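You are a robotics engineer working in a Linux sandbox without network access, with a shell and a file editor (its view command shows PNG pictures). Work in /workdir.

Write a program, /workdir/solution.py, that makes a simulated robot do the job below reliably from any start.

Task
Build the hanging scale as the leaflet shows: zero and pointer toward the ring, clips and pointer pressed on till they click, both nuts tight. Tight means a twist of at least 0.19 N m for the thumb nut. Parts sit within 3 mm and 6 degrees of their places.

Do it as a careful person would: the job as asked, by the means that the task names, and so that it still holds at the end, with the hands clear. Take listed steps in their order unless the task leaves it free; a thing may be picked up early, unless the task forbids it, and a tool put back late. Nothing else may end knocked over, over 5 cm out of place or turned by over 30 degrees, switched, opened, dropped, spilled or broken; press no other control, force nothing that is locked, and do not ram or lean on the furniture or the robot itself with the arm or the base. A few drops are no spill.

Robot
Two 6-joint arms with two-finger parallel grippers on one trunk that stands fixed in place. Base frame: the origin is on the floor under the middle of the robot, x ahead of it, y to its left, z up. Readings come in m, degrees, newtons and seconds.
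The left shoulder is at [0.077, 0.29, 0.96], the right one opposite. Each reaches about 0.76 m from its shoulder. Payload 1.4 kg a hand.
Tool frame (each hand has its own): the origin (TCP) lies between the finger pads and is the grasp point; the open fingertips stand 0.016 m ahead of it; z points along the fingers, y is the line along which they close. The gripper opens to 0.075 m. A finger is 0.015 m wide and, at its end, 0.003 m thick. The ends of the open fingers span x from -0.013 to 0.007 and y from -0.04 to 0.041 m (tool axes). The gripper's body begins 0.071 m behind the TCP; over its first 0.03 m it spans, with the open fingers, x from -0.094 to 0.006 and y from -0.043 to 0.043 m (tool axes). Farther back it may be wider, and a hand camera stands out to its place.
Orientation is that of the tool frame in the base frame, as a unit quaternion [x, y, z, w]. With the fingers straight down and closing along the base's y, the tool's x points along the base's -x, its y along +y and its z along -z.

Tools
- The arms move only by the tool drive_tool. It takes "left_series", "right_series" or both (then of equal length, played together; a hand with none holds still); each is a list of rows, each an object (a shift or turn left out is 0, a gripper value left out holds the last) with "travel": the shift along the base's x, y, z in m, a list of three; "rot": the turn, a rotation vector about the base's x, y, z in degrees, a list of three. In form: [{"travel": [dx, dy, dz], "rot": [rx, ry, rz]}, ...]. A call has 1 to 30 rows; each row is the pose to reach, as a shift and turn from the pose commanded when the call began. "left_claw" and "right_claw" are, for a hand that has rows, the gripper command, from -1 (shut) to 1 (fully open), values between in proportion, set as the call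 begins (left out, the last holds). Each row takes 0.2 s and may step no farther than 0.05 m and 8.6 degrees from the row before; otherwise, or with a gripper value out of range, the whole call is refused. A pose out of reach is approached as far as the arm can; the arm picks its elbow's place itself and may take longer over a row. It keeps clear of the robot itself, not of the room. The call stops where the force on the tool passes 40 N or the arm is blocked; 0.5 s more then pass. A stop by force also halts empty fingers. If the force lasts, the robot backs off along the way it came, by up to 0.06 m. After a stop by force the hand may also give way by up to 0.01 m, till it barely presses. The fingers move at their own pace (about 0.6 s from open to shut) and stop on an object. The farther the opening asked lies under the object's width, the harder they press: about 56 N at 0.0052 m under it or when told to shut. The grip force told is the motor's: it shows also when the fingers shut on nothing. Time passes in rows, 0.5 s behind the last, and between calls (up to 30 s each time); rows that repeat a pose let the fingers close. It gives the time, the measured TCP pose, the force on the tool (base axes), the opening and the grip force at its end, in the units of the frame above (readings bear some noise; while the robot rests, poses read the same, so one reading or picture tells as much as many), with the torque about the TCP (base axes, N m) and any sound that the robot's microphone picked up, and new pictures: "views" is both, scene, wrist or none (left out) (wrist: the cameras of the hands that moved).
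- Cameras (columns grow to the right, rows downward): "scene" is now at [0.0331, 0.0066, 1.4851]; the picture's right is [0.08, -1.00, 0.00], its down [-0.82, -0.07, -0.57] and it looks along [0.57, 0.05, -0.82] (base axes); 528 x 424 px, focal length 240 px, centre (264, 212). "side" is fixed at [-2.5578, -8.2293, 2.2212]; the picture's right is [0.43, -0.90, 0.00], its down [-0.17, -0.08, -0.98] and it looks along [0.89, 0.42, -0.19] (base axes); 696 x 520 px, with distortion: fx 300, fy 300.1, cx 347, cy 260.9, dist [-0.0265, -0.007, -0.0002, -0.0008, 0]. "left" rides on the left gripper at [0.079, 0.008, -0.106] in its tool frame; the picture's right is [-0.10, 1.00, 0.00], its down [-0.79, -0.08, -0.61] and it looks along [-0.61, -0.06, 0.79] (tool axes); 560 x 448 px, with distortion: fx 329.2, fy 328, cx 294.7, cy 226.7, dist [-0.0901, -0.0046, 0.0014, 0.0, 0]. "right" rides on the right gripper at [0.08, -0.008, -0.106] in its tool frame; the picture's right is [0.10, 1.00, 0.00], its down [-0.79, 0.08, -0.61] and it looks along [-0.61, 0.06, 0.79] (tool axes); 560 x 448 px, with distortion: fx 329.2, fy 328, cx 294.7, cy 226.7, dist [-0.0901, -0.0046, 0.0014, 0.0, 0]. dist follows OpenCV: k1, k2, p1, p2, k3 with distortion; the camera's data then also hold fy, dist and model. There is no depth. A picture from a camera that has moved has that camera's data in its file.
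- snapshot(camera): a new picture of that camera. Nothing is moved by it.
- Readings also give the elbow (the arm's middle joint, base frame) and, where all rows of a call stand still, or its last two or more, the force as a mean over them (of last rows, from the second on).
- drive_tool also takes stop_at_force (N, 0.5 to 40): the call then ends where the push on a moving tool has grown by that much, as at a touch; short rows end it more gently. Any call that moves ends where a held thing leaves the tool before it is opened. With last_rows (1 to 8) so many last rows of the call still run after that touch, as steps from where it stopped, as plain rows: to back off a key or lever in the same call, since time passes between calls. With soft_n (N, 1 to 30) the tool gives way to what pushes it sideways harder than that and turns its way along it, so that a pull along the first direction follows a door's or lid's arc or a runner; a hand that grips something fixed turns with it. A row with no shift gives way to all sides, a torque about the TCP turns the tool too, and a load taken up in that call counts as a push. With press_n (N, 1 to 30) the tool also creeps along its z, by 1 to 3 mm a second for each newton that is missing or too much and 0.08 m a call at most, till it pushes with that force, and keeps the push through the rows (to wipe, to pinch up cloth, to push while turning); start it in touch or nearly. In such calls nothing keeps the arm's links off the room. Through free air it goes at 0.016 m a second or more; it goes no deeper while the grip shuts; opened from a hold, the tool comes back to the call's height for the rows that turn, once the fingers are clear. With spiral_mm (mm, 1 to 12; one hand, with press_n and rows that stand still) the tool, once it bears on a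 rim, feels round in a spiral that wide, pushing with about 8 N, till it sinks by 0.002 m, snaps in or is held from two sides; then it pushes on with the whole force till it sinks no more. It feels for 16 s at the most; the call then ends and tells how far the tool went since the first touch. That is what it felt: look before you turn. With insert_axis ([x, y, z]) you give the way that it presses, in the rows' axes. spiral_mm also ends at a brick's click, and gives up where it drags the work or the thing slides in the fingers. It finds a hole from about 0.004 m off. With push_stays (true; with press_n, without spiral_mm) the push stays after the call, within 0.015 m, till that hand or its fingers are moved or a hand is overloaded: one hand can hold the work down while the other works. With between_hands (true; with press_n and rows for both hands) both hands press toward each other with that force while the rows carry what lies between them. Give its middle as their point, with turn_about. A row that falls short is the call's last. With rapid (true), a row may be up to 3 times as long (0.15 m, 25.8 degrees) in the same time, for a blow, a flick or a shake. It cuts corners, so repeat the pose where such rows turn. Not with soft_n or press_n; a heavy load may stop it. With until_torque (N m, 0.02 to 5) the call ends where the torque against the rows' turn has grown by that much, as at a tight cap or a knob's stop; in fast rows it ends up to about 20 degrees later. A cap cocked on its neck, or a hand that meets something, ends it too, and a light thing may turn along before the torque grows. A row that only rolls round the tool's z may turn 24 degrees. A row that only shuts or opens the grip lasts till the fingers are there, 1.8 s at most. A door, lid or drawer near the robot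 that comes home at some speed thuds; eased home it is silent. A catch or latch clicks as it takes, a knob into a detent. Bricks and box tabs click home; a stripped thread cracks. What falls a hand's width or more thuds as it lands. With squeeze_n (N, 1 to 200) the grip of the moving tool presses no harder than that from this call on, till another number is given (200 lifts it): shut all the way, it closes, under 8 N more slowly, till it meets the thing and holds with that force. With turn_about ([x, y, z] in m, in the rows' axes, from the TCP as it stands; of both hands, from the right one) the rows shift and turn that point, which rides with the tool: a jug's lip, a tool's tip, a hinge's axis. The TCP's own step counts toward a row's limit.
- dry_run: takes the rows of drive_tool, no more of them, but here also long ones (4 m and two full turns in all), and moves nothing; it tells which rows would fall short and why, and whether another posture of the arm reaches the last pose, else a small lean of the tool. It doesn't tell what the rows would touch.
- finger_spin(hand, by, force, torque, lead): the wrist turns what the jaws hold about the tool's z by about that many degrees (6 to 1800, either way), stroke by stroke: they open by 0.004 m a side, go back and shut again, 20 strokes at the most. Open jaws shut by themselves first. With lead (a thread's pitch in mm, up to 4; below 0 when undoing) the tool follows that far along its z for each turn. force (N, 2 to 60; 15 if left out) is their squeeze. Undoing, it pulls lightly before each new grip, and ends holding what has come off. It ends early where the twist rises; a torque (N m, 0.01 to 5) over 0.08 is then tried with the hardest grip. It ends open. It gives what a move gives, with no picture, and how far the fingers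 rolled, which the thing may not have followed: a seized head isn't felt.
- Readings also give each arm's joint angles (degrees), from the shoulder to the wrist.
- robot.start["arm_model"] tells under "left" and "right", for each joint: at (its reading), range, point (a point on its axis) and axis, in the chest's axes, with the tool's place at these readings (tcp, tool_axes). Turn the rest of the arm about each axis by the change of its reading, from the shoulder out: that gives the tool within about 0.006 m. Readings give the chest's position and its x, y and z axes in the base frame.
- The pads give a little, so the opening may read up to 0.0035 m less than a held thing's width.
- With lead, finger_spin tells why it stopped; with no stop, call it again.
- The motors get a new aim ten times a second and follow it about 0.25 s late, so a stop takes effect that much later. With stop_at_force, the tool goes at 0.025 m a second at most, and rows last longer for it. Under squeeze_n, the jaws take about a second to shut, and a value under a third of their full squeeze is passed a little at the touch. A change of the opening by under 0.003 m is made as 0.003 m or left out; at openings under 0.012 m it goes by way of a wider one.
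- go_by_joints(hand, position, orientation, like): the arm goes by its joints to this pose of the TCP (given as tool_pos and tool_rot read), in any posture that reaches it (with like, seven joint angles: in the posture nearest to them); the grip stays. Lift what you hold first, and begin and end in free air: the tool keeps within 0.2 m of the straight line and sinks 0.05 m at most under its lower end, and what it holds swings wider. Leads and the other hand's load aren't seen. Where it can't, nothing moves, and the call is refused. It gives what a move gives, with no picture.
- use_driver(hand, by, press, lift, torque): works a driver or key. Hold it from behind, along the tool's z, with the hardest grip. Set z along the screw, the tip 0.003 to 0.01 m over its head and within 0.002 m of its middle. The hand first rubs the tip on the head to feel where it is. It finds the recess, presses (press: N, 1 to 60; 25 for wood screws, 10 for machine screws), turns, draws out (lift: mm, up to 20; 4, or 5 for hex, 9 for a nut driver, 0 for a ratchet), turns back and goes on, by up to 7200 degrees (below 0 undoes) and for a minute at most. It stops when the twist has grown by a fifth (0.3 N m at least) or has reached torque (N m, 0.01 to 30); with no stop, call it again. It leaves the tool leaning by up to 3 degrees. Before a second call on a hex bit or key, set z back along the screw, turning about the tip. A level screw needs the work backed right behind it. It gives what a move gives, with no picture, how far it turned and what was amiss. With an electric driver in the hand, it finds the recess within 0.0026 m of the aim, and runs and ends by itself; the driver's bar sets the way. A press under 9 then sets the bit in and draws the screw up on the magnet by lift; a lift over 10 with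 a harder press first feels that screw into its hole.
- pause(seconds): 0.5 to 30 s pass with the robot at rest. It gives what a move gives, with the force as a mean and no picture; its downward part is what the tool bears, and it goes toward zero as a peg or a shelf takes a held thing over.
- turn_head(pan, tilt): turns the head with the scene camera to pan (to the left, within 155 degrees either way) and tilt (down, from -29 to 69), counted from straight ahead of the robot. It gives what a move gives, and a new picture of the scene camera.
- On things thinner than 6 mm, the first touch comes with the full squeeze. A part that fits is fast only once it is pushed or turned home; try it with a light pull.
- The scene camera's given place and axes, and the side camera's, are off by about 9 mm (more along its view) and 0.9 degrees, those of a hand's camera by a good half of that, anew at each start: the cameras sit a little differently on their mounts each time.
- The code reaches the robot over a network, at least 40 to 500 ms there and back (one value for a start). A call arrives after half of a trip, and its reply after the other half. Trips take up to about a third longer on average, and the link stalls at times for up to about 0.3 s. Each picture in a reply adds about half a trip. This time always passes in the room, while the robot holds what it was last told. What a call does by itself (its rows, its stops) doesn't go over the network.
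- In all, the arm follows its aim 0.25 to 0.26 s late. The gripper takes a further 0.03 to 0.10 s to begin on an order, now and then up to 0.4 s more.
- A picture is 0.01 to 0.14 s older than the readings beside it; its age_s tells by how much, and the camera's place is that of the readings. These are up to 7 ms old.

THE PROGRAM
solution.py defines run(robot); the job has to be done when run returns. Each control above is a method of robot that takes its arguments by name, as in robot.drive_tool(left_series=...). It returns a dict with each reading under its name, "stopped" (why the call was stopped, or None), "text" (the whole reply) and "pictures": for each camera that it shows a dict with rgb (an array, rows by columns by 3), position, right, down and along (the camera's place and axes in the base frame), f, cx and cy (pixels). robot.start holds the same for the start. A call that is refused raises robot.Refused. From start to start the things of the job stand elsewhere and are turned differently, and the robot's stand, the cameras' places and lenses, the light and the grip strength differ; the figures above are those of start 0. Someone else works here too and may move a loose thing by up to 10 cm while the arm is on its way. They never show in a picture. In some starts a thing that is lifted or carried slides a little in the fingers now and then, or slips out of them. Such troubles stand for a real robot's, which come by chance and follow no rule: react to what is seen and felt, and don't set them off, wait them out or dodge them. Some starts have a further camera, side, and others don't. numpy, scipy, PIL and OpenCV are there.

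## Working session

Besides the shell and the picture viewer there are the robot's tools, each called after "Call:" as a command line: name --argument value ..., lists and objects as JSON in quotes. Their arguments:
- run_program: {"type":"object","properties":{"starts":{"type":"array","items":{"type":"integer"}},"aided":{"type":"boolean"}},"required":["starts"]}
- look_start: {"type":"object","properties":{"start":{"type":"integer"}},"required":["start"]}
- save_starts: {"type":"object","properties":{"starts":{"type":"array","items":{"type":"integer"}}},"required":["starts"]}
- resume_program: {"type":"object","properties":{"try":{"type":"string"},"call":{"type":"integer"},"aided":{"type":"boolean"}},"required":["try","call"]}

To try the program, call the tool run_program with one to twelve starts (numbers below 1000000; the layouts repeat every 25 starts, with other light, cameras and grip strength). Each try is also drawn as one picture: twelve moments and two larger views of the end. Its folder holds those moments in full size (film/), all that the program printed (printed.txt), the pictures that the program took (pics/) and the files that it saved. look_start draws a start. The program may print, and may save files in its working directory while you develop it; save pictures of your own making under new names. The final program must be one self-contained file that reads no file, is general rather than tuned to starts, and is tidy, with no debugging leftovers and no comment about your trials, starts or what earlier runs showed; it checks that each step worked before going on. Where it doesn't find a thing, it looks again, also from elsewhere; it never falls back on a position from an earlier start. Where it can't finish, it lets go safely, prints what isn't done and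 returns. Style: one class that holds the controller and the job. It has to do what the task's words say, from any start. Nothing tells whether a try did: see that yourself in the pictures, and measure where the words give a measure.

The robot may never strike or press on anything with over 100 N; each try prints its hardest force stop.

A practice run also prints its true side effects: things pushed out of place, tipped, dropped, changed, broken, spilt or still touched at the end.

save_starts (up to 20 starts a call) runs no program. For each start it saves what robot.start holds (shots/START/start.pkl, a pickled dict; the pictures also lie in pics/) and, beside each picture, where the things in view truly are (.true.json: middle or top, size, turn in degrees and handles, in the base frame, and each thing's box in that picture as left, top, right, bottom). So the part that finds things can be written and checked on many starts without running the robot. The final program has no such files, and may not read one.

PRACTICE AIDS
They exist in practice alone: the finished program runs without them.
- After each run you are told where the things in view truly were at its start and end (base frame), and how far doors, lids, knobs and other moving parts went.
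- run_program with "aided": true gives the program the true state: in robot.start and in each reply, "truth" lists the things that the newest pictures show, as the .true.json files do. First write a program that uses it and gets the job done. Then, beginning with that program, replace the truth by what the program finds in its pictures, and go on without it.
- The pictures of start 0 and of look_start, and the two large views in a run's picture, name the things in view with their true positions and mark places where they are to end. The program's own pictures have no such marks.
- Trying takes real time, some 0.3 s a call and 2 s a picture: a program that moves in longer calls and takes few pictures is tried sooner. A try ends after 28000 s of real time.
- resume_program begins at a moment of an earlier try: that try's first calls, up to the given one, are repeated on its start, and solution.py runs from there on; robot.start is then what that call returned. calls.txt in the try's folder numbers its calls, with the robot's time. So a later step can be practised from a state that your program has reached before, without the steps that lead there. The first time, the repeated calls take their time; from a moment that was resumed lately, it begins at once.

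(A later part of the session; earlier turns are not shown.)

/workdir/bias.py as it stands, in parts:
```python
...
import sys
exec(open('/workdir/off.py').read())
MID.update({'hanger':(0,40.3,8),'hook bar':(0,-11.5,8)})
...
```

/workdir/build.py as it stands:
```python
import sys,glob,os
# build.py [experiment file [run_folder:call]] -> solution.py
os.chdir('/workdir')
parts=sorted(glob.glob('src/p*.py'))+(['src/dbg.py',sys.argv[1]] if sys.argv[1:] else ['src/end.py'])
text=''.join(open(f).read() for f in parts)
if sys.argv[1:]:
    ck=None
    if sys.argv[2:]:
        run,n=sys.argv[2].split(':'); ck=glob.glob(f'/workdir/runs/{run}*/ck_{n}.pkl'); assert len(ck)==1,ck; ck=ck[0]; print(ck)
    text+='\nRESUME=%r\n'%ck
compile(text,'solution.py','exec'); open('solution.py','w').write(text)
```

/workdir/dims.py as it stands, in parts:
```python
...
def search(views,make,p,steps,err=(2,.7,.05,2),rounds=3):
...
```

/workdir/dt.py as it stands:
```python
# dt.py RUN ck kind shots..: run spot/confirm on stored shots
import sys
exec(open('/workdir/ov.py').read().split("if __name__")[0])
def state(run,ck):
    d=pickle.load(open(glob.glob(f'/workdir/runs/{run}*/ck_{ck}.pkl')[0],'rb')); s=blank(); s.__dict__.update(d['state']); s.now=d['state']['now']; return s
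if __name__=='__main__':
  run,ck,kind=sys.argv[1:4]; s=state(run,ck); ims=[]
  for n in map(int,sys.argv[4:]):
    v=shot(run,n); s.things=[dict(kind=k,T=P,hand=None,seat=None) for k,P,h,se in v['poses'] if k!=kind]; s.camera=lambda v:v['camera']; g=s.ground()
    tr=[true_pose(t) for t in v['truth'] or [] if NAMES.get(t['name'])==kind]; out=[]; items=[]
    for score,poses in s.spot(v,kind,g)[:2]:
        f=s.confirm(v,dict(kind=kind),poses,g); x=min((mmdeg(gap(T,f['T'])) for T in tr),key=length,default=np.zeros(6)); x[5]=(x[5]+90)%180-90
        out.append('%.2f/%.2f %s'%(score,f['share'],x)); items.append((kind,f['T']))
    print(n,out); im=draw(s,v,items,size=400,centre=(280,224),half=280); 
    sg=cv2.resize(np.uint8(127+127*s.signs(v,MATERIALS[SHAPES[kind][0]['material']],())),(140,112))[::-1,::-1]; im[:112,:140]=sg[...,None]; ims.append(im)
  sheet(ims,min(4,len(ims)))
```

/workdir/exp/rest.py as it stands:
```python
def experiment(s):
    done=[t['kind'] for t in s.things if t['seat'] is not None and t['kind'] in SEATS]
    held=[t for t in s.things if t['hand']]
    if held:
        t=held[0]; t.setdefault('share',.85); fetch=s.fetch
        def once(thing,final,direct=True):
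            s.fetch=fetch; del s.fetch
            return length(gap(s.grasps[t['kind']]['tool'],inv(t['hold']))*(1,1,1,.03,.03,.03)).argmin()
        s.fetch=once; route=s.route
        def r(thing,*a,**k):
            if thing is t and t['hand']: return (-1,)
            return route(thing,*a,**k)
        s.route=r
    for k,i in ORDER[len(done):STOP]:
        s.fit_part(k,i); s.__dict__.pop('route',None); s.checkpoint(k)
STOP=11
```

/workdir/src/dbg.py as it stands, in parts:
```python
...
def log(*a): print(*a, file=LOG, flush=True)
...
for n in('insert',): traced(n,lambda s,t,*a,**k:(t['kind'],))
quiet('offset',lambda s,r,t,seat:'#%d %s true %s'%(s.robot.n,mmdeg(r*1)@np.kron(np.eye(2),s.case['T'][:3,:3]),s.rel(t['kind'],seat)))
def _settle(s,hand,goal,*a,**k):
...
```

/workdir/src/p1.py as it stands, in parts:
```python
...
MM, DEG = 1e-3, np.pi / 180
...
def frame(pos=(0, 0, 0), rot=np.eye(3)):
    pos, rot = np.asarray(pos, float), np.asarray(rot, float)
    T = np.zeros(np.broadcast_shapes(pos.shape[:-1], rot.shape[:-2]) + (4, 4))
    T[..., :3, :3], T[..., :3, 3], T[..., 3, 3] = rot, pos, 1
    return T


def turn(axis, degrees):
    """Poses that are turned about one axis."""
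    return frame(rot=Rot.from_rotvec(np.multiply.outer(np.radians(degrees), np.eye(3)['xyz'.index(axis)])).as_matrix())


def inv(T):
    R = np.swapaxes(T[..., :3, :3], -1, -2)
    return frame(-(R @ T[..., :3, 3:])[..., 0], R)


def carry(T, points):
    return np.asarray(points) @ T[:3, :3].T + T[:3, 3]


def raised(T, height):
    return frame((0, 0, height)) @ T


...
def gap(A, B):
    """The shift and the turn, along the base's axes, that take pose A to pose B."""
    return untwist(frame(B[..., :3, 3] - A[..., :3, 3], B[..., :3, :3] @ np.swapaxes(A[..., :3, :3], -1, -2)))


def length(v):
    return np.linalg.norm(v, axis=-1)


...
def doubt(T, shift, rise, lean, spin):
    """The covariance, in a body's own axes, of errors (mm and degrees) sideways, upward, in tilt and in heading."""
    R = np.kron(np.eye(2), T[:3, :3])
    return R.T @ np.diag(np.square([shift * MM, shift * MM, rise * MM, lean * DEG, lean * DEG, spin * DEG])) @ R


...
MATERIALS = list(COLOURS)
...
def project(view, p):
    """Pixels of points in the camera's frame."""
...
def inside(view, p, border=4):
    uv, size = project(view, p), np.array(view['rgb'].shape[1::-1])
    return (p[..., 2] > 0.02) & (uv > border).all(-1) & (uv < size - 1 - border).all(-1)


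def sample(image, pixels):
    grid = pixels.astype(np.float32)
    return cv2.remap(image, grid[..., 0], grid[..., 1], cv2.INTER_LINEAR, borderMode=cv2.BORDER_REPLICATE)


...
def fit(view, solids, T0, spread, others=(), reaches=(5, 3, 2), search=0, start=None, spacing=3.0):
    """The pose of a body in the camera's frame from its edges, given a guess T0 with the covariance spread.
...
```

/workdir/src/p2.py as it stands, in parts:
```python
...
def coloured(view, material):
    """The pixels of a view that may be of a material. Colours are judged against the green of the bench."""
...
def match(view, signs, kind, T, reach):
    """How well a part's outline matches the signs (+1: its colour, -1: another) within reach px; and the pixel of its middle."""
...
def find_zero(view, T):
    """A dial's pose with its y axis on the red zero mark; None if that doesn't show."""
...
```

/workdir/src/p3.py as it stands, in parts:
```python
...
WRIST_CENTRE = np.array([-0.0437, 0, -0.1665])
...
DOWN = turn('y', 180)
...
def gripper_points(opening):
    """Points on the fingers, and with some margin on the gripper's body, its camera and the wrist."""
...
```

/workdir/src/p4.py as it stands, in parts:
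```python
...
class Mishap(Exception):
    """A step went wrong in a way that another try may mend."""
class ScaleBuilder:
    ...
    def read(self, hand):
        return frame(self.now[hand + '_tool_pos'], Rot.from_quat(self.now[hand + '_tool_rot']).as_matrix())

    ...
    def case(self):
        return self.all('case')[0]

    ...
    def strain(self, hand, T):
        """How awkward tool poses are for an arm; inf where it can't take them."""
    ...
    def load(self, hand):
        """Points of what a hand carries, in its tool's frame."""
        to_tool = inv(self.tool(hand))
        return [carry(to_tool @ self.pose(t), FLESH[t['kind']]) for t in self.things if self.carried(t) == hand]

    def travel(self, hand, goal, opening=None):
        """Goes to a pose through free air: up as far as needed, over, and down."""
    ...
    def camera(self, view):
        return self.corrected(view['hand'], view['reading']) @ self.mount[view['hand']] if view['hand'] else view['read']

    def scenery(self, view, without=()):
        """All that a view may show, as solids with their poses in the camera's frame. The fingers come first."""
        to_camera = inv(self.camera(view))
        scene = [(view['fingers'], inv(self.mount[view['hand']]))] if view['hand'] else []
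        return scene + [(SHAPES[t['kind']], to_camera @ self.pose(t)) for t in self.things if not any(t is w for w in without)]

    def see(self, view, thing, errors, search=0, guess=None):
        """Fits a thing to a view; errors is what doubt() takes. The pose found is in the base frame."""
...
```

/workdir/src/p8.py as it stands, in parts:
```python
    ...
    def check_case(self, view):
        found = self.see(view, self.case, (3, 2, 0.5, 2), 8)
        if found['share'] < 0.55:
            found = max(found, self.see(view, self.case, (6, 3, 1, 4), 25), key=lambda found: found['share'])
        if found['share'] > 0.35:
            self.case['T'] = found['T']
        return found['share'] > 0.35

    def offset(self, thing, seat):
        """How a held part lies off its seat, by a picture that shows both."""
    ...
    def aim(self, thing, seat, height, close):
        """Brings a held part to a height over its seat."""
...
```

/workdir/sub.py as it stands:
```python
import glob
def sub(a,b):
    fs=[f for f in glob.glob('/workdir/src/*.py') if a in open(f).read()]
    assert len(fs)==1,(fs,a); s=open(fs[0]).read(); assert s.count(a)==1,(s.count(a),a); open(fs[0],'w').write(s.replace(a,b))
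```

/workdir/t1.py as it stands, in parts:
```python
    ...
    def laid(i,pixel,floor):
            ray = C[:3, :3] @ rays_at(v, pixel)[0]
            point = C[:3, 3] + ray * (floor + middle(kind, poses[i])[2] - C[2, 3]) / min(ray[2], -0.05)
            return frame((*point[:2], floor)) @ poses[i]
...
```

```bash
cd /workdir && python - <<'E'
from sub import sub
sub("""    return T @ turn('z', red.argmax()) if red.max() > max(np.percentile(red, 90), 0) + 0.5 else None
""","""    return T @ turn('z', red.argmax()) if red.max() > max(np.percentile(red, 90), 0) + 0.5 else None


def find_ears(view, T):
    \"\"\"A cover's pose with its x axis on the ears; None if neither shows.\"\"\"
    points = np.array([(k * x, j * y, 8) for k in (1, -1) for j in (1, -1) for x in (94, 100, 112, 116) for y in (7, 10, 16, 19)]) * MM
    poses = T @ turn('z', np.arange(-90, 90, 0.5))
    p = np.array([carry(pose, points) for pose in poses])
    blue = sample(np.float32(coloured(view, 'blue')), project(view, p)) - 0.5
    score = (blue * inside(view, p)) @ np.sign(0.013 - np.abs(points[:, 1]))
    return poses[cv2.GaussianBlur(score, (0, 0), 3).argmax()] if score.max() > 7 else None


HEADINGS = {'dial': find_zero, 'cover': find_ears}
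""")
sub("""    scene, p = [(solids, T)] + list(others), carry(T, P)
""","""    scene = [(solids, T)] + [([s for s in body if MATERIALS[s['material']] != 'glass'], pose) for body, pose in others]
    p = carry(T, P)
""")
sub("""        found = fit(view, solids, inv(C) @ T, doubt(T, *errors), self.scenery(view, [thing] + seated),
                    (8, 5, 3, 2) if search > 10 else (4, 3, 2), search)
        return dict(found, seen=found['T'], T=C @ found['T'])
""","""        others = self.scenery(view, [thing] + seated)
        found = fit(view, solids, inv(C) @ T, doubt(T, *errors), others, (8, 5, 3, 2) if search > 10 else (4, 3, 2), search)
        headed = HEADINGS[thing['kind']](view, found['T']) if thing['kind'] in HEADINGS and errors[3] >= 2 else None
        if headed is not None:
            found = fit(view, solids, headed, doubt(T, 1, errors[1] / 2, errors[2] / 2, 2), others, (4, 3, 2))
        return dict(found, seen=found['T'], T=C @ found['T'], headed=headed is not None)
""")
sub("""        if kind == 'dial':
            zero = find_zero(view, found['seen'])
            return dict(found, share=0) if zero is None else self.see(view, thing, (1, 1, 0.5, 3), 0, self.camera(view) @ zero)
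        return found
""","""        return found if found['headed'] or kind not in HEADINGS else dict(found, share=0)
""")
sub("""        for (_, _, w, h, area), centre in zip(boxes[1:], centres[1:]):
            if area < 30:
                continue
""","""        for (x, y, w, h, area), centre in zip(boxes[1:], centres[1:]):
            if area < 30:
                continue
            hollow = kind == 'cover'  # a ring's match overshoots while its distance is wrong, so it gets shorter steps
            centre = np.array([x + w / 2, y + h / 2]) if hollow else centre
""")
sub("""            for part, keep in ((3, 12 if size > 100 else 6), (8, 4), (20, 4)):
                tried = [(*match(view, signs, kind, to_camera @ laid(i, pixel, floor), size // part + 4), i) for _, pixel, i in tried]
                tried.sort(key=lambda t: -t[0])
""","""            for part, keep in [(5, 24), (8, 12), (8, 12), (12, 8), (20, 4)] if hollow else [(3, 12 if size > 100 else 6), (8, 4), (20, 4)]:
                matches = [match(view, signs, kind, to_camera @ laid(i, pixel, floor), size // part + 4) for _, pixel, i in tried]
                tried = [(score, at + 0.45 * hollow * (pixel - at), i) for (score, at), (_, pixel, i) in zip(matches, tried)]
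                tried.sort(key=lambda t: -t[0])
""")
sub("""(kind != 'case'))
    return dict(tool""","""(kind not in ('case', 'cover')))
    return dict(tool""")
sub("""'pointer': [(0, 0, 56)]""","""'pointer': [(0, 0, 58)]""")
sub("""    'dial': [(0, 0, 6.8, a, 27, 3.3, 0) for a in range(0, 180, 15)],""","""    'dial': [(0, 0, 6.8, a, 26, 3.3, 1.5 * (abs(a - 90) > 45)) for a in np.arange(22.5, 180, 45)],""")
E
time python dt.py 028 582 cover 594 603 605 619 627 645 663 671 673 675 685 721 2>&1 | tail -12; grep -n "spot(" src/*.py | cut -c1-100
```

```text
619 []
627 ['0.69/0.80 [-1.8  0.6 -1.6  0.2  0.3 -0.4]']
645 []
663 []
671 ['0.83/0.85 [ 0.2  0.7 -1.2 -0.   0.2 -0.5]']
673 ['0.66/0.00 [-1.4 -0.6 -1.9  0.3  0.3 -0.5]']
675 ['0.83/0.84 [-0.6  4.4 -1.4  0.2  0.2  0.1]']
Traceback (most recent call last):
  File "/workdir/dt.py", line 9, in <module>
    v=shot(run,n); s.things=[dict(kind=k,T=P,hand=None,seat=None) for k,P,h,se in v['poses'] if k!=kind]; s.camera=lambda v:v['camera']; g=s.ground()
  File "<string>", line 5, in shot
IndexError: list index out of range
src/p5.py:41:    def spot(self, view, kind, ground, without=()):
src/p5.py:96:        for score, poses in self.spot(view, kind, ground):
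src/p5.py:120:    def blind_spot(self):
src/p5.py:133:            (score, hint), (point, amount) = max(hints, key=lambda h: h[0], default=(0
src/p5.py:156:            found = self.spot(view, 'case', ground) if view else []
src/p5.py:223:        while self.blind_spot()[1] > 0.45:
src/p5.py:224:            self.glance(self.blind_spot()[0], 0.36)
src/p6.py:113:    def work_spot(self, steps):
src/p7.py:36:            guesses = [T for _, poses in self.spot(view, 'case', ground, [case])[:1] fo
src/p7.py:183:        self.site = self.work_spot(steps)
real	0m5.268s
user	0m6.949s
sys	0m0.137s
```

```bash
cd /workdir && time python dt.py 028 582 cover 594 603 605 619 645 663 673 721 2>&1 | tail -12
```

```text
594 ['0.82/0.87 [ 1.5  0.5 -2.5 -0.1  0.2 -0.5]']
603 ['0.75/0.89 [ 0.4  1.5 -1.9 -0.1  0.1 -0.3]']
605 ['0.84/0.84 [-0.3  3.1 -1.1  0.2  0.1 -0. ]']
619 []
645 []
663 []
673 ['0.66/0.00 [-1.4 -0.6 -1.9  0.3  0.3 -0.5]']
721 ['0.71/0.79 [-1.4 -0.3 -1.8  0.2  0.3 -0.5]']
real	0m4.175s
user	0m5.572s
sys	0m0.084s
```

View /workdir/v/a.png

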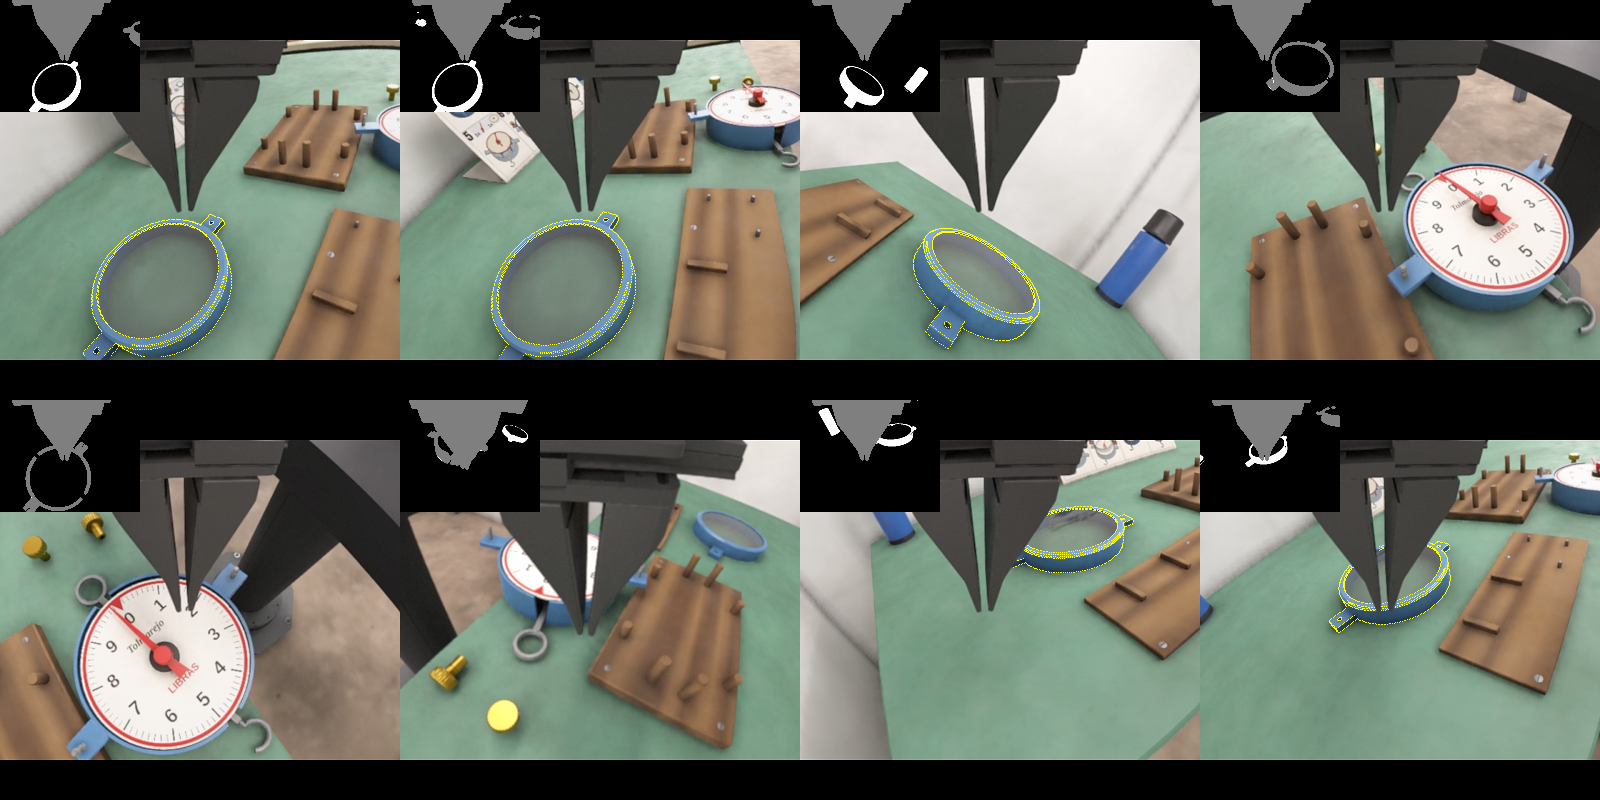

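```bash
cd /workdir && python - <<'E'
from sub import sub
sub("""    def check_case(self, view):
        found = self.see(view, self.case, (3, 2, 0.5, 2), 8)
        if found['share'] < 0.55:
            found = max(found, self.see(view, self.case, (6, 3, 1, 4), 25), key=lambda found: found['share'])
""","""    def check_case(self, view, spin=2):
        found = self.see(view, self.case, (3, 2, 0.5, spin), 8)
        if found['share'] < 0.55:
            found = max(found, self.see(view, self.case, (6, 3, 1, 2 * spin), 25), key=lambda found: found['share'])
""")
sub("""    def offset(self, thing, seat):
        \"\"\"How a held part lies off its seat, by a picture that shows both.\"\"\"""","""    def offset(self, thing, seat, aside=False):
        \"\"\"How a held part lies off its seat, by a picture that shows both. Unless it is aside, the cover hides the case's ears.\"\"\"""")
sub("""        if not self.check_case(view):
            raise Mishap('the case has moved')""","""        if not self.check_case(view, 0.02 if thing['kind'] == 'cover' and not aside else 2):
            raise Mishap('the case has moved')""")
sub("""        self.travel(hand, raised(self.case['T'] @ seat, top) @ inv(thing['hold']))
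        self.aim(thing, seat, top, 1.5 * MM)
        for attempt in range(6):
""","""        for attempt in range(6):
            if kind == 'cover':
                self.travel(hand, raised(self.case['T'] @ frame((0, 0.035 * (-1) ** attempt, 0)) @ seat, top) @ inv(thing['hold']))
                self.offset(thing, seat, True)
            elif not attempt:
                self.travel(hand, raised(self.case['T'] @ seat, top) @ inv(thing['hold']))
                self.aim(thing, seat, top, 1.5 * MM)
""")
E
python build.py exp/rest.py 028:731
```

```text
/workdir/runs/028_start0/ck_731.pkl
```

Call:
resume_program --try "runs/028_start0" --call 731 --aided true

```text
start 0: the program ran to its end; ended at 1561 s after 2 calls; force stops 0; side effects: scale cover is still touched; picture: runs/029_start0/film.png
truly, at the start (base frame, m): ring hanger middle [0.416, -0.203, 0.748], turned 169.0 degrees; hook bar middle [0.584, -0.107, 0.748], turned -85.0 degrees; coil spring middle [0.441, 0.048, 0.746], turned -1.0 degrees; coil spring middle [0.728, 0.085, 0.746], turned 120.0 degrees; brass pinion middle [0.47, 0.295, 0.778], turned -90.0 degrees; bearing bridge middle [0.456, 0.444, 0.76], turned -92.0 degrees; scale dial middle [0.685, -0.309, 0.745], turned 174.0 degrees; glazed cover middle [0.717, 0.446, 0.755], turned 55.0 degrees; scale pointer middle [0.468, -0.356, 0.746], turned -115.0 degrees; push clip middle [0.358, 0.332, 0.746], turned -82.0 degrees; thumb nut middle [0.372, 0.186, 0.753], turned 129.0 degrees; push clip middle [0.47, 0.582, 0.746], turned -164.0 degrees; thumb nut middle [0.392, 0.029, 0.753], turned 124.0 degrees; scale case middle [0.575, 0.1, 0.791], turned -90.0 degrees
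truly, at the end (base frame, m): ring hanger middle [0.415, -0.003, 0.752], turned -165.0 degrees; hook bar middle [0.374, 0.145, 0.752], turned -165.0 degrees; scale dial middle [0.39, 0.088, 0.787], turned -171.0 degrees; glazed cover middle [0.394, 0.062, 0.831], turned 16.0 degrees; scale pointer middle [0.396, 0.067, 0.804], turned -165.0 degrees; thumb nut middle [0.378, -0.101, 0.753], turned 0.0 degrees; thumb nut middle [0.453, -0.11, 0.756], turned -74.0 degrees; scale case middle [0.39, 0.086, 0.773], turned -165.0 degrees
ERR TypeError('<lambda>() takes 4 positional arguments but 5 were given')
1 views, clock 1560 calls 733 cpu 1 MB 142
```

```bash
cd /workdir && sed -i "s/quiet('offset',lambda s,r,t,seat:/quiet('offset',lambda s,r,t,seat,*a:/" src/dbg.py && python build.py exp/rest.py 028:731
```

```text
/workdir/runs/028_start0/ck_731.pkl
```

Call:
resume_program --try "runs/028_start0" --call 731 --aided true

```text
start 0: the program ran to its end; ended at 1641 s after 51 calls; force stops 0; side effects: none; picture: runs/030_start0/film.png
truly, at the start (base frame, m): ring hanger middle [0.416, -0.203, 0.748], turned 169.0 degrees; hook bar middle [0.584, -0.107, 0.748], turned -85.0 degrees; coil spring middle [0.441, 0.048, 0.746], turned -1.0 degrees; coil spring middle [0.728, 0.085, 0.746], turned 120.0 degrees; brass pinion middle [0.47, 0.295, 0.778], turned -90.0 degrees; bearing bridge middle [0.456, 0.444, 0.76], turned -92.0 degrees; scale dial middle [0.685, -0.309, 0.745], turned 174.0 degrees; glazed cover middle [0.717, 0.446, 0.755], turned 55.0 degrees; scale pointer middle [0.468, -0.356, 0.746], turned -115.0 degrees; push clip middle [0.358, 0.332, 0.746], turned -82.0 degrees; thumb nut middle [0.372, 0.186,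 0.753], turned 129.0 degrees; push clip middle [0.47, 0.582, 0.746], turned -164.0 degrees; thumb nut middle [0.392, 0.029, 0.753], turned 124.0 degrees; scale case middle [0.575, 0.1, 0.791], turned -90.0 degrees
truly, at the end (base frame, m): ring hanger middle [0.419, -0.002, 0.752], turned -166.0 degrees; hook bar middle [0.38, 0.147, 0.752], turned -166.0 degrees; scale dial middle [0.395, 0.089, 0.787], turned -172.0 degrees; glazed cover middle [0.396, 0.088, 0.801], turned 15.0 degrees; scale pointer middle [0.401, 0.067, 0.803], turned -165.0 degrees; thumb nut middle [0.378, -0.101, 0.753], turned 0.0 degrees; thumb nut middle [0.453, -0.11, 0.756], turned -74.0 degrees; scale case middle [0.396, 0.088, 0.773], turned -165.0 degrees
16 views, clock 1640 calls 782 cpu 4 MB 145
```

```bash
cd /workdir && python lg.py 030 -v -a | cut -c1-200 | tail -50
```

```text
 see #736 l case 0.91 461 [0.5 1.1 -2.2 -0.7 0.1 -0 ]
 offset #736 [1.9 1.5 24.5 -0.3 0.1 -0 ] true [0 0 20 -0 0]
 see #739 l cover 0.79 386 [1.7 0.5 -4.4 0 -0 0.1]*
 see #739 l case 0.9 426 [0.1 0.1 -0.1 -0.3 0 -0 ]
 offset #739 [0.9 1.1 24.3 -0.6 0.3 -0.2] true [-1.2 -0.7 20 -0 0 ]
 see #743 l cover 0.78 379 [1.7 0.7 -4.4 -0.1 0 -0 ]*
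 see #743 l case 0.92 438 [0.1 0.7 -0.5 -0.1 0.1 0 ]
 offset #743 [0.9 1.4 23.9 -0.5 0.2 -0.2] true [-1.7 1.5 20 -0 0 ]
 see #747 l cover 0.77 377 [2.1 0.5 -4.4 0.1 0.1 -0.1]*
 see #747 l case 0.92 445 [0.8 0.5 -0.1 -0 0.1 0 ]
 offset #747 [1 1.4 24 -0.4 0.3 -0.3] true [-1 0.3 20 -0 0 ]
 see #751 l cover 0.79 385 [2 0.8 -4.4 -0.1 -0.1 0.1]*
 see #751 l case 0.93 449 [0.6 1 -0.4 0 0 0 ]
 offset #751 [1.1 1.4 23.9 -0.2 0.3 -0.4] true [-1 0.3 20 -0 0 ]
 call 755 {4} l [285.4 60.6 823.8] F [-4.8 -4.7 6.8] w 23.8 56.2 
 see #756 l cover 0.78 379 [1.8 0.5 -4.2 -0.1 0.1 -0.1]*
 see #756 l case 0.94 465 [0.9 0.4 -0.2 -0 0.1 0 ]
 offset #756 [1.2 1.1 23.6 -0.3 0.3 -0.7] true [-1.2 -0.7 19 -1 0 ]
 see #758 l cover 0.75 353 [0.8 0.3 -0.3 -0.5 -0.3 -0.1]
 see #758 l case 0.82 478 [0 -1.2 0.5 0.1 -0.2 -0.6]
 offset #758 [-2.2 -45.5 31.7 -0.7 0.1 1.5] true [-3.2 -46.8 30 1 1 ]
 see #761 l cover 0.73 359 [-0.4 0 -1.6 0.7 0.3 0.1]*
 see #761 l case 0.93 342 [-1 -2.1 0.2 -0.1 -0 0 ]
 offset #761 [-2 -1.2 23.2 0.4 0.4 -0.1] true [-1.7 -2.6 22 -0 0 ]
 see #765 l cover 0.72 353 [0.2 -0.5 -0.3 0.1 0.1 -0.1]
 see #765 l case 0.94 447 [1.1 1 0.5 -0 0.1 0 ]
 offset #765 [1.9 0.4 22.5 0.1 0.2 -0.1] true [1.9 -0.5 21 -1 0 ]
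 see #767 l cover 0.73 357 [-0.1 0.2 -1.3 0.8 0.5 0 ]*
 see #767 l case 0.93 431 [0.3 0.2 0.1 -0.1 -0 0 ]
 offset #767 [1.2 0.2 23 -0.8 -0.1 -0.1] true [-0.3 -1 22 -1 0 ]
 see #771 l cover 0.72 354 [0.3 0.2 -1.5 -0 0.2 -0 ]*
 see #771 l case 0.94 399 [-0.2 0 -0.2 -0.1 0 0 ]
 offset #771 [-0.7 0 24 -0.1 0.2 0 ] true [-1.5 -1.7 22 -0 0 ]
 see #773 l cover 0.65 326 [0.3 0.3 -0.4 -0.2 -0.2 -0 ]
 see #773 l case 0.94 399 [-0.9 -0.4 -0.1 -0 -0 0 ]
 offset #773 [-0.9 0.2 24.2 0.1 0.3 -0.2] true [-1.5 -1.7 22 -0 0 ]
 call 776 {4} l [283.3 58.6 818.7] F [0 -0.7 -0.1] w 23.8 56.2 left hand out of reach, approached as far as the arm can: row 5 (row 5: the arm would meet the robot's body; short by 0.0 m and 0.0 degre
 see #777 l cover 0.71 343 [0.3 -0.2 -0.3 -0.2 0 -0.1]
 see #777 l case 0.97 313 [-0.3 -0.6 -0.3 0.3 -0 0 ]
 offset #777 [-0.4 0.6 14.6 1 0.2 -0.4] true [-0.3 -1 13 -1 0 ]
 call 778 {7, 'spiral_mm': 3} l [286.4 57 805.1] F [-1.6 2.8 5.6] w 23.8 56.2 left hand out of reach, approached as far as the arm can: row 1, 5 (row 1: the arm would meet the robot's body; short by 0
 see #779 l cover 0.77 356 [0.4 -0 -0.3 -1.5 0.4 -0.2]
 see #779 l case 0.93 196 [2.5 -0.3 -0.5 0.2 0.1 0 ]
 offset #779 [-1.4 0.8 5.2 1.2 1.3 -0.2] true [0 0 2 -0 1];< insert None
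 grip w 41.8
 see #782 l case 0.85 208 [0.3 -0.2 0.8 -0.1 -0.5 -0.3]
 see #782 l cover 0.9 384 [-0.5 0.4 -4.1 0.7 1.1 0.1]
SEATED cover 0.9 [-1.2 0.1 0.3 0 -0 0.3] true [0 0 0 -0 0]
CHECKPOINT cover 782 t=1640
```

```bash
cd /workdir && cat > exp/body.py <<'E'
def experiment(s):
    import re
    rng=np.random.default_rng(0); out=[]; hand='left'; R=s.read(hand)
    while len(out)<220:
        y=rng.uniform(-.2,.3); z=rng.uniform(.75,.92)
        O=turn('z',rng.uniform(-180,180))@turn('y',-rng.uniform(0,45))@turn('z',rng.uniform(-180,180))@DOWN
        P=frame(np.c_[np.linspace(.42,.13,30),np.full(30,y),np.full(30,z)])@O
        ok=np.isfinite(s.strain(hand,P))
        if ok.sum()<12 or not ok[-12]: continue
        P=P[ok]; st=gap(R,P)
        try: r=s.robot.dry_run(left_series=[dict(travel=x[:3].tolist(),rot=np.degrees(x[3:]).tolist()) for x in st])
        except Exception as e: log('refused',e); out.append(None); continue
        out.append((P,r['text']))
    pickle.dump((out,s.root),open('body.pkl','wb'))
E
python build.py exp/body.py
```

```text
(no output)
```

Call:
run_program --starts '[0]'

```text
start 0: the program ran to its end; ended at 113 s after 220 calls; force stops 0; side effects: none; picture: runs/031_start0/film.png
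truly, at the start (base frame, m): ring hanger middle [0.416, -0.203, 0.748], turned 169.0 degrees; hook bar middle [0.584, -0.107, 0.748], turned -85.0 degrees; coil spring middle [0.441, 0.048, 0.746], turned -1.0 degrees; coil spring middle [0.728, 0.085, 0.746], turned 120.0 degrees; brass pinion middle [0.47, 0.295, 0.778], turned -90.0 degrees; bearing bridge middle [0.456, 0.444, 0.76], turned -92.0 degrees; scale dial middle [0.685, -0.309, 0.745], turned 174.0 degrees; glazed cover middle [0.717, 0.446, 0.755], turned 55.0 degrees; scale pointer middle [0.468, -0.356, 0.746], turned -115.0 degrees; push clip middle [0.358, 0.332, 0.746], turned -82.0 degrees; thumb nut middle [0.372, 0.186, 0.753], turned 129.0 degrees; push clip middle [0.47, 0.582, 0.746], turned -164.0 degrees; thumb nut middle [0.392, 0.029, 0.753], turned 124.0 degrees; scale case middle [0.575, 0.1, 0.791], turned -90.0 degrees
truly, at the end (base frame, m): ring hanger middle [0.416, -0.203, 0.748], turned 169.0 degrees; hook bar middle [0.584, -0.107, 0.748], turned -85.0 degrees; coil spring middle [0.441, 0.048, 0.746], turned -1.0 degrees; coil spring middle [0.728, 0.085, 0.746], turned 120.0 degrees; brass pinion middle [0.47, 0.295, 0.778], turned -90.0 degrees; bearing bridge middle [0.456, 0.444, 0.76], turned -92.0 degrees; scale dial middle [0.685, -0.309, 0.745], turned 174.0 degrees; glazed cover middle [0.717, 0.446, 0.755], turned 55.0 degrees; scale pointer middle [0.468, -0.356, 0.746], turned -115.0 degrees; push clip middle [0.358, 0.332, 0.746], turned -82.0 degrees; thumb nut middle [0.372, 0.186, 0.753], turned 129.0 degrees; push clip middle [0.47, 0.582, 0.746], turned -164.0 degrees; thumb nut middle [0.392, 0.029, 0.753], turned 124.0 degrees; scale case middle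 [0.575, 0.1, 0.791], turned -90.0 degrees
0 views, clock 0 calls 220 cpu 1 MB 110
```

```bash
cd /workdir && head -c 600 runs/031*/log.txt; python - <<'E'
import pickle,glob
out,root=pickle.load(open(glob.glob('/workdir/runs/031*/body.pkl')[0],'rb'))
for o in out[:8]: print(o and (len(o[0]),o[1][:330]))
E
```

```text
(30, "left hand would fall short: row 22, 23, 24, 25, 26, 27, 28, 29, 30 (row 22: the arm would meet the robot's body; short by 0.007 m and 0.0 degrees; no clear posture reaches the last pose from here)")
(30, "left hand would fall short: row 22, 23, 24, 25, 26, 27, 28, 29, 30 (row 22: the arm would meet the robot's body; short by 0.006 m and 0.0 degrees; no clear posture reaches the last pose from here)")
(19, 'left hand would fall short: row 1, 2, 3, 4, 5, 6, 7, 8, 9, 10, 11, 12, 13, 14, 15, 16, 17, 18, 19 (row 1: the arm would meet the other arm; short by 0.14 m and 9.0 degrees; another posture of the arm reaches the last pose)')
(30, "left hand would fall short: row 22, 23, 24, 25, 26, 27, 28, 29, 30 (row 22: the arm would meet the robot's body; short by 0.004 m and 0.0 degrees; no clear posture reaches the last pose from here)")
(30, "left hand would fall short: row 25, 26, 27, 28, 29, 30 (row 25: the arm would meet the robot's body; short by 0.009 m and 0.0 degrees; no clear posture reaches the last pose from here)")
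(24, "left hand would fall short: row 21, 22, 23, 24 (row 21: the arm would meet the robot's body; short by 0.005 m and 0.0 degrees; no clear posture reaches the last pose from here)")
(30, "left hand would fall short: row 26, 27, 28, 29, 30 (row 26: the arm would meet the robot's body; short by 0.012 m and 0.0 degrees; no clear posture reaches the last pose from here)")
(30, 'every row is in reach')
```

```bash
cd /workdir && cat > t2.py <<'E'
exec(open('/workdir/off.py').read())
import re
out,root=pickle.load(open(glob.glob('/workdir/runs/031*/body.pkl')[0],'rb'))
B=[];FREE=[]
for o in out:
    if not o: continue
    P,t=o
    m=re.search(r"row (\d+): the arm would meet the robot's body; short by ([\d.]+) m and ([\d.]+)",t)
    if m and int(m[1])>1 and float(m[2])<.014: B.append(frame((float(m[2]),0,0))@P[int(m[1])-1])
    elif 'every row' in t: FREE.append(P[-1])
B,FREE=np.array(B),np.array(FREE); print(len(B),len(FREE))
pts=gripper_points(.075)
def feats(T):
    p=T[:,None,:3,:3]@pts[None,:,:,None]; p=p[...,0]+T[:,None,:3,3]
    W=(T@np.r_[WRIST_CENTRE,1])[:,:3]
    return p,W
p,W=feats(B)
import matplotlib; matplotlib.use('Agg'); import matplotlib.pyplot as plt
f,a=plt.subplots(1,3,figsize=(15,5))
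a[0].scatter(B[:,0,3],B[:,1,3],c=B[:,2,3]); a[0].scatter(FREE[:,0,3],FREE[:,1,3],marker='x'); a[0].set_title('tcp')
a[1].scatter(W[:,0],W[:,1],c=W[:,2]); a[1].set_title('wrist'); pf,Wf=feats(FREE); a[1].scatter(Wf[:,0],Wf[:,1],marker='x')
i=length(p[...,:2]).argmin(1); q=p[np.arange(len(p)),i]; a[2].scatter(q[:,0],q[:,1],c=q[:,2]); a[2].set_title('nearest')
i=length(pf[...,:2]).argmin(1); q=pf[np.arange(len(pf)),i]; a[2].scatter(q[:,0],q[:,1],marker='x')
plt.tight_layout(); plt.savefig('v/a.png',dpi=70)
E
python t2.py
```

```text
117 22Traceback (most recent call last):
  File "/workdir/t2.py", line 18, in <module>
    import matplotlib; matplotlib.use('Agg'); import matplotlib.pyplot as plt
    ^^^^^^^^^^^^^^^^^
ModuleNotFoundError: No module named 'matplotlib'
```

View /workdir/v/a.png

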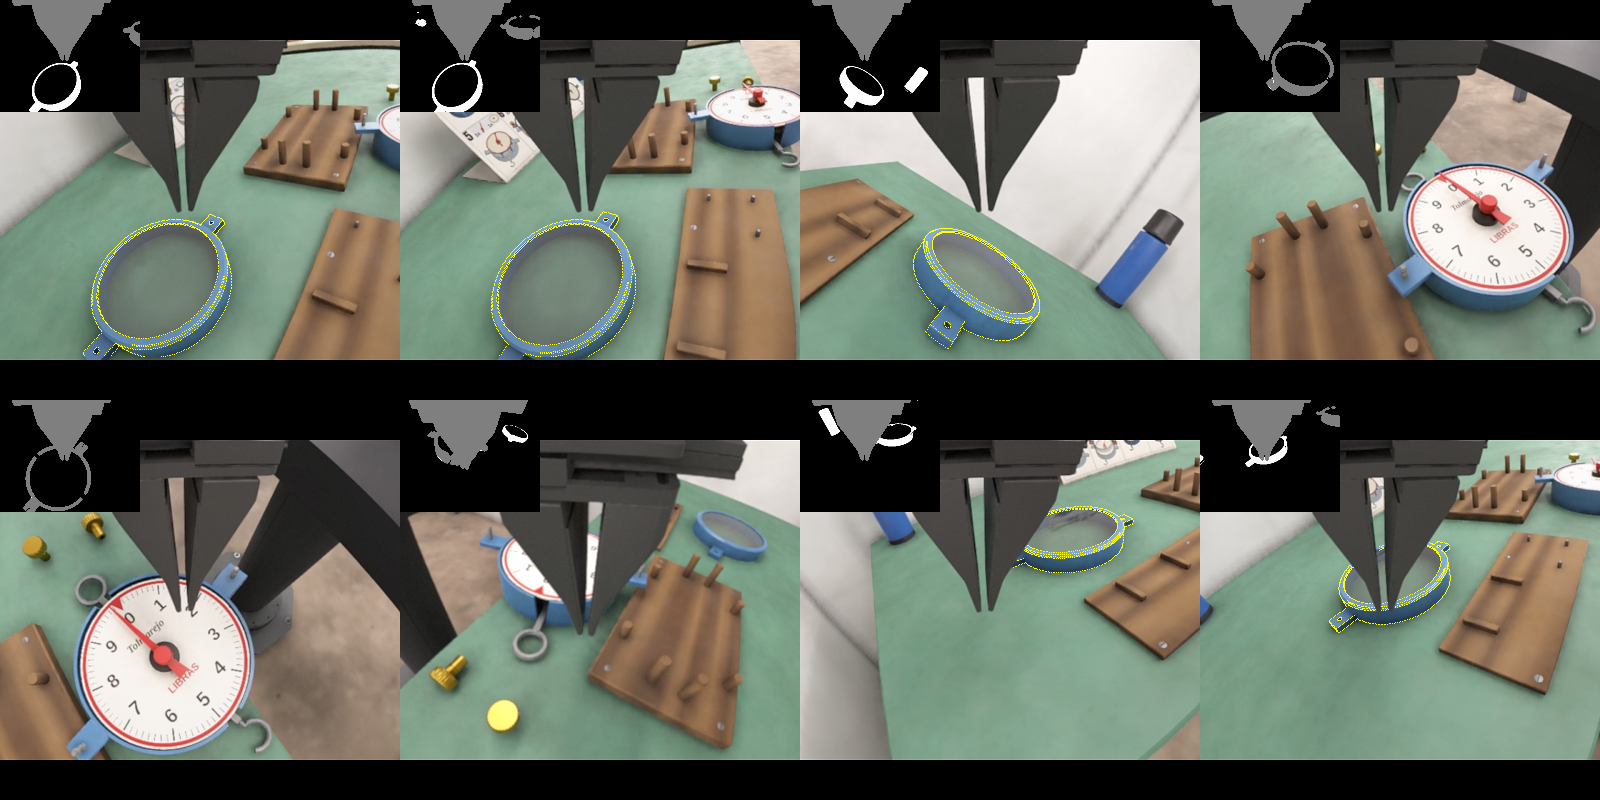

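```bash
cd /workdir && python - <<'E'
src=open('t2.py').read().split('import matplotlib')[0]
exec(src)
def stats(B,name):
    p,W=feats(B)
    for lo in np.arange(-.2,.31,.05):
        m=(W[:,1]>=lo)&(W[:,1]<lo+.05)
        if m.any(): print(name,'Wy %.2f'%lo,'n',m.sum(),'Wx',np.percentile(W[m,0],[0,50,100])*1e3,'minx',np.percentile(p[m,:,0].min(1),[0,50,100])*1e3)
stats(B,'B'); stats(FREE,'free')
p,W=feats(B)
i=np.argsort(-W[:,0])[:14]
for k in i: print(W[k]*1e3,B[k,:3,3]*1e3,'toolx',B[k,:3,0]*10,'z',B[k,:3,2]*10)
E
```

```text
117 22
B Wy -0.05 n 3 Wx [225.3 252.8 302.3] minx [ 71.5 150.3 160.1]
B Wy -0.00 n 15 Wx [168.5 249.8 319.1] minx [ 70.9 134.2 162.1]
B Wy 0.05 n 22 Wx [ 98.1 239.4 291.4] minx [ 19.4 123.9 160.1]
B Wy 0.10 n 19 Wx [ 73.5 225.4 274.9] minx [  8.  108.6 161.4]
B Wy 0.15 n 22 Wx [182.  239.7 300.7] minx [ 58.7 135.9 159.6]
B Wy 0.20 n 14 Wx [174.2 240.9 316.3] minx [ 43.3 135.2 164.2]
B Wy 0.25 n 18 Wx [187.2 263.4 305.4] minx [ 68.9 121.7 165. ]
B Wy 0.30 n 3 Wx [260.8 287.6 302.6] minx [133.4 146.  159.7]
free Wy -0.00 n 1 Wx [121.3 121.3 121.3] minx [5.7 5.7 5.7]
free Wy 0.05 n 2 Wx [ 83.1 144.1 205.1] minx [-23.1  32.3  87.6]
free Wy 0.10 n 7 Wx [ 54.2 128.1 245.2] minx [-26.4  32.  141.9]
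free Wy 0.15 n 4 Wx [ 79.5 162.8 206.7] minx [ -2.3  33.7 134.8]
free Wy 0.20 n 5 Wx [150.8 235.8 254.5] minx [ 73.3 114.1 156.7]
free Wy 0.25 n 2 Wx [208.2 211.  213.8] minx [ 86.4 108.8 131.2]
[319.1   6.1 880.4] [183.   41.5 781.1] toolx [-6.8  3.7  6.3] z [-6.4  1.1 -7.6]
[316.3 219.1 890.4] [203.  278.6 775.3] toolx [-1.8  9.4  2.8] z [-6.3  1.1 -7.7]
[314.2  22.1 971.2] [185.   27.  857.6] toolx [-8.1  2.1  5.5] z [-5.6 -0.2 -8.3]
[307.2  25.7 986.1] [204.  -6. 852.] toolx [-3.6 -9.2  1.7] z [-5.2  0.5 -8.5]
[305.4 282.7 910.7] [202.  258.4 775.3] toolx [-1.9  9.2 -3.4] z [-5.7 -3.9 -7.2]
[305. 201. 933.] [200.  195.1 796.7] toolx [-6.6  7.4  1.6] z [-4.6 -2.3 -8.6]
[302.6 318.2 899.3] [234.  247.4 758.2] toolx [-9.9  1.1  1.2] z [-1.5 -4.5 -8.8]
[302.3 -20.3 894.4] [172.  -55.2 787.5] toolx [-8.  -0.8  5.9] z [-5.7 -1.9 -8. ]
[300.7 186.6 893.7] [188.  207.2 765.2] toolx [-7.2 -6.7  1.9] z [-4.9  3.  -8.2]
[293.8 288.4 961.3] [208.  288.1 812. ] toolx [-3.3  9.4 -1. ] z [-4.3 -2.5 -8.7]
[291.4  58.4 936.4] [285.   52.4 764.5] toolx [-9.7  1.4 -2.2] z [ 2.2 -0.7 -9.7]
[ 289.3  261.  1002.7] [179.  279.2 871.8] toolx [-8.8  2.1  4.3] z [-4.3  0.5 -9. ]
[288.4 165.9 949.1] [189.  215.3 817.5] toolx [-8.8 -4.4  1.7] z [-3.7  4.1 -8.3]
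[287.8  54.3 904.9] [232.  160.4 781.3] toolx [5.9 8.1 0.8] z [-4.9  4.3 -7.6]
```

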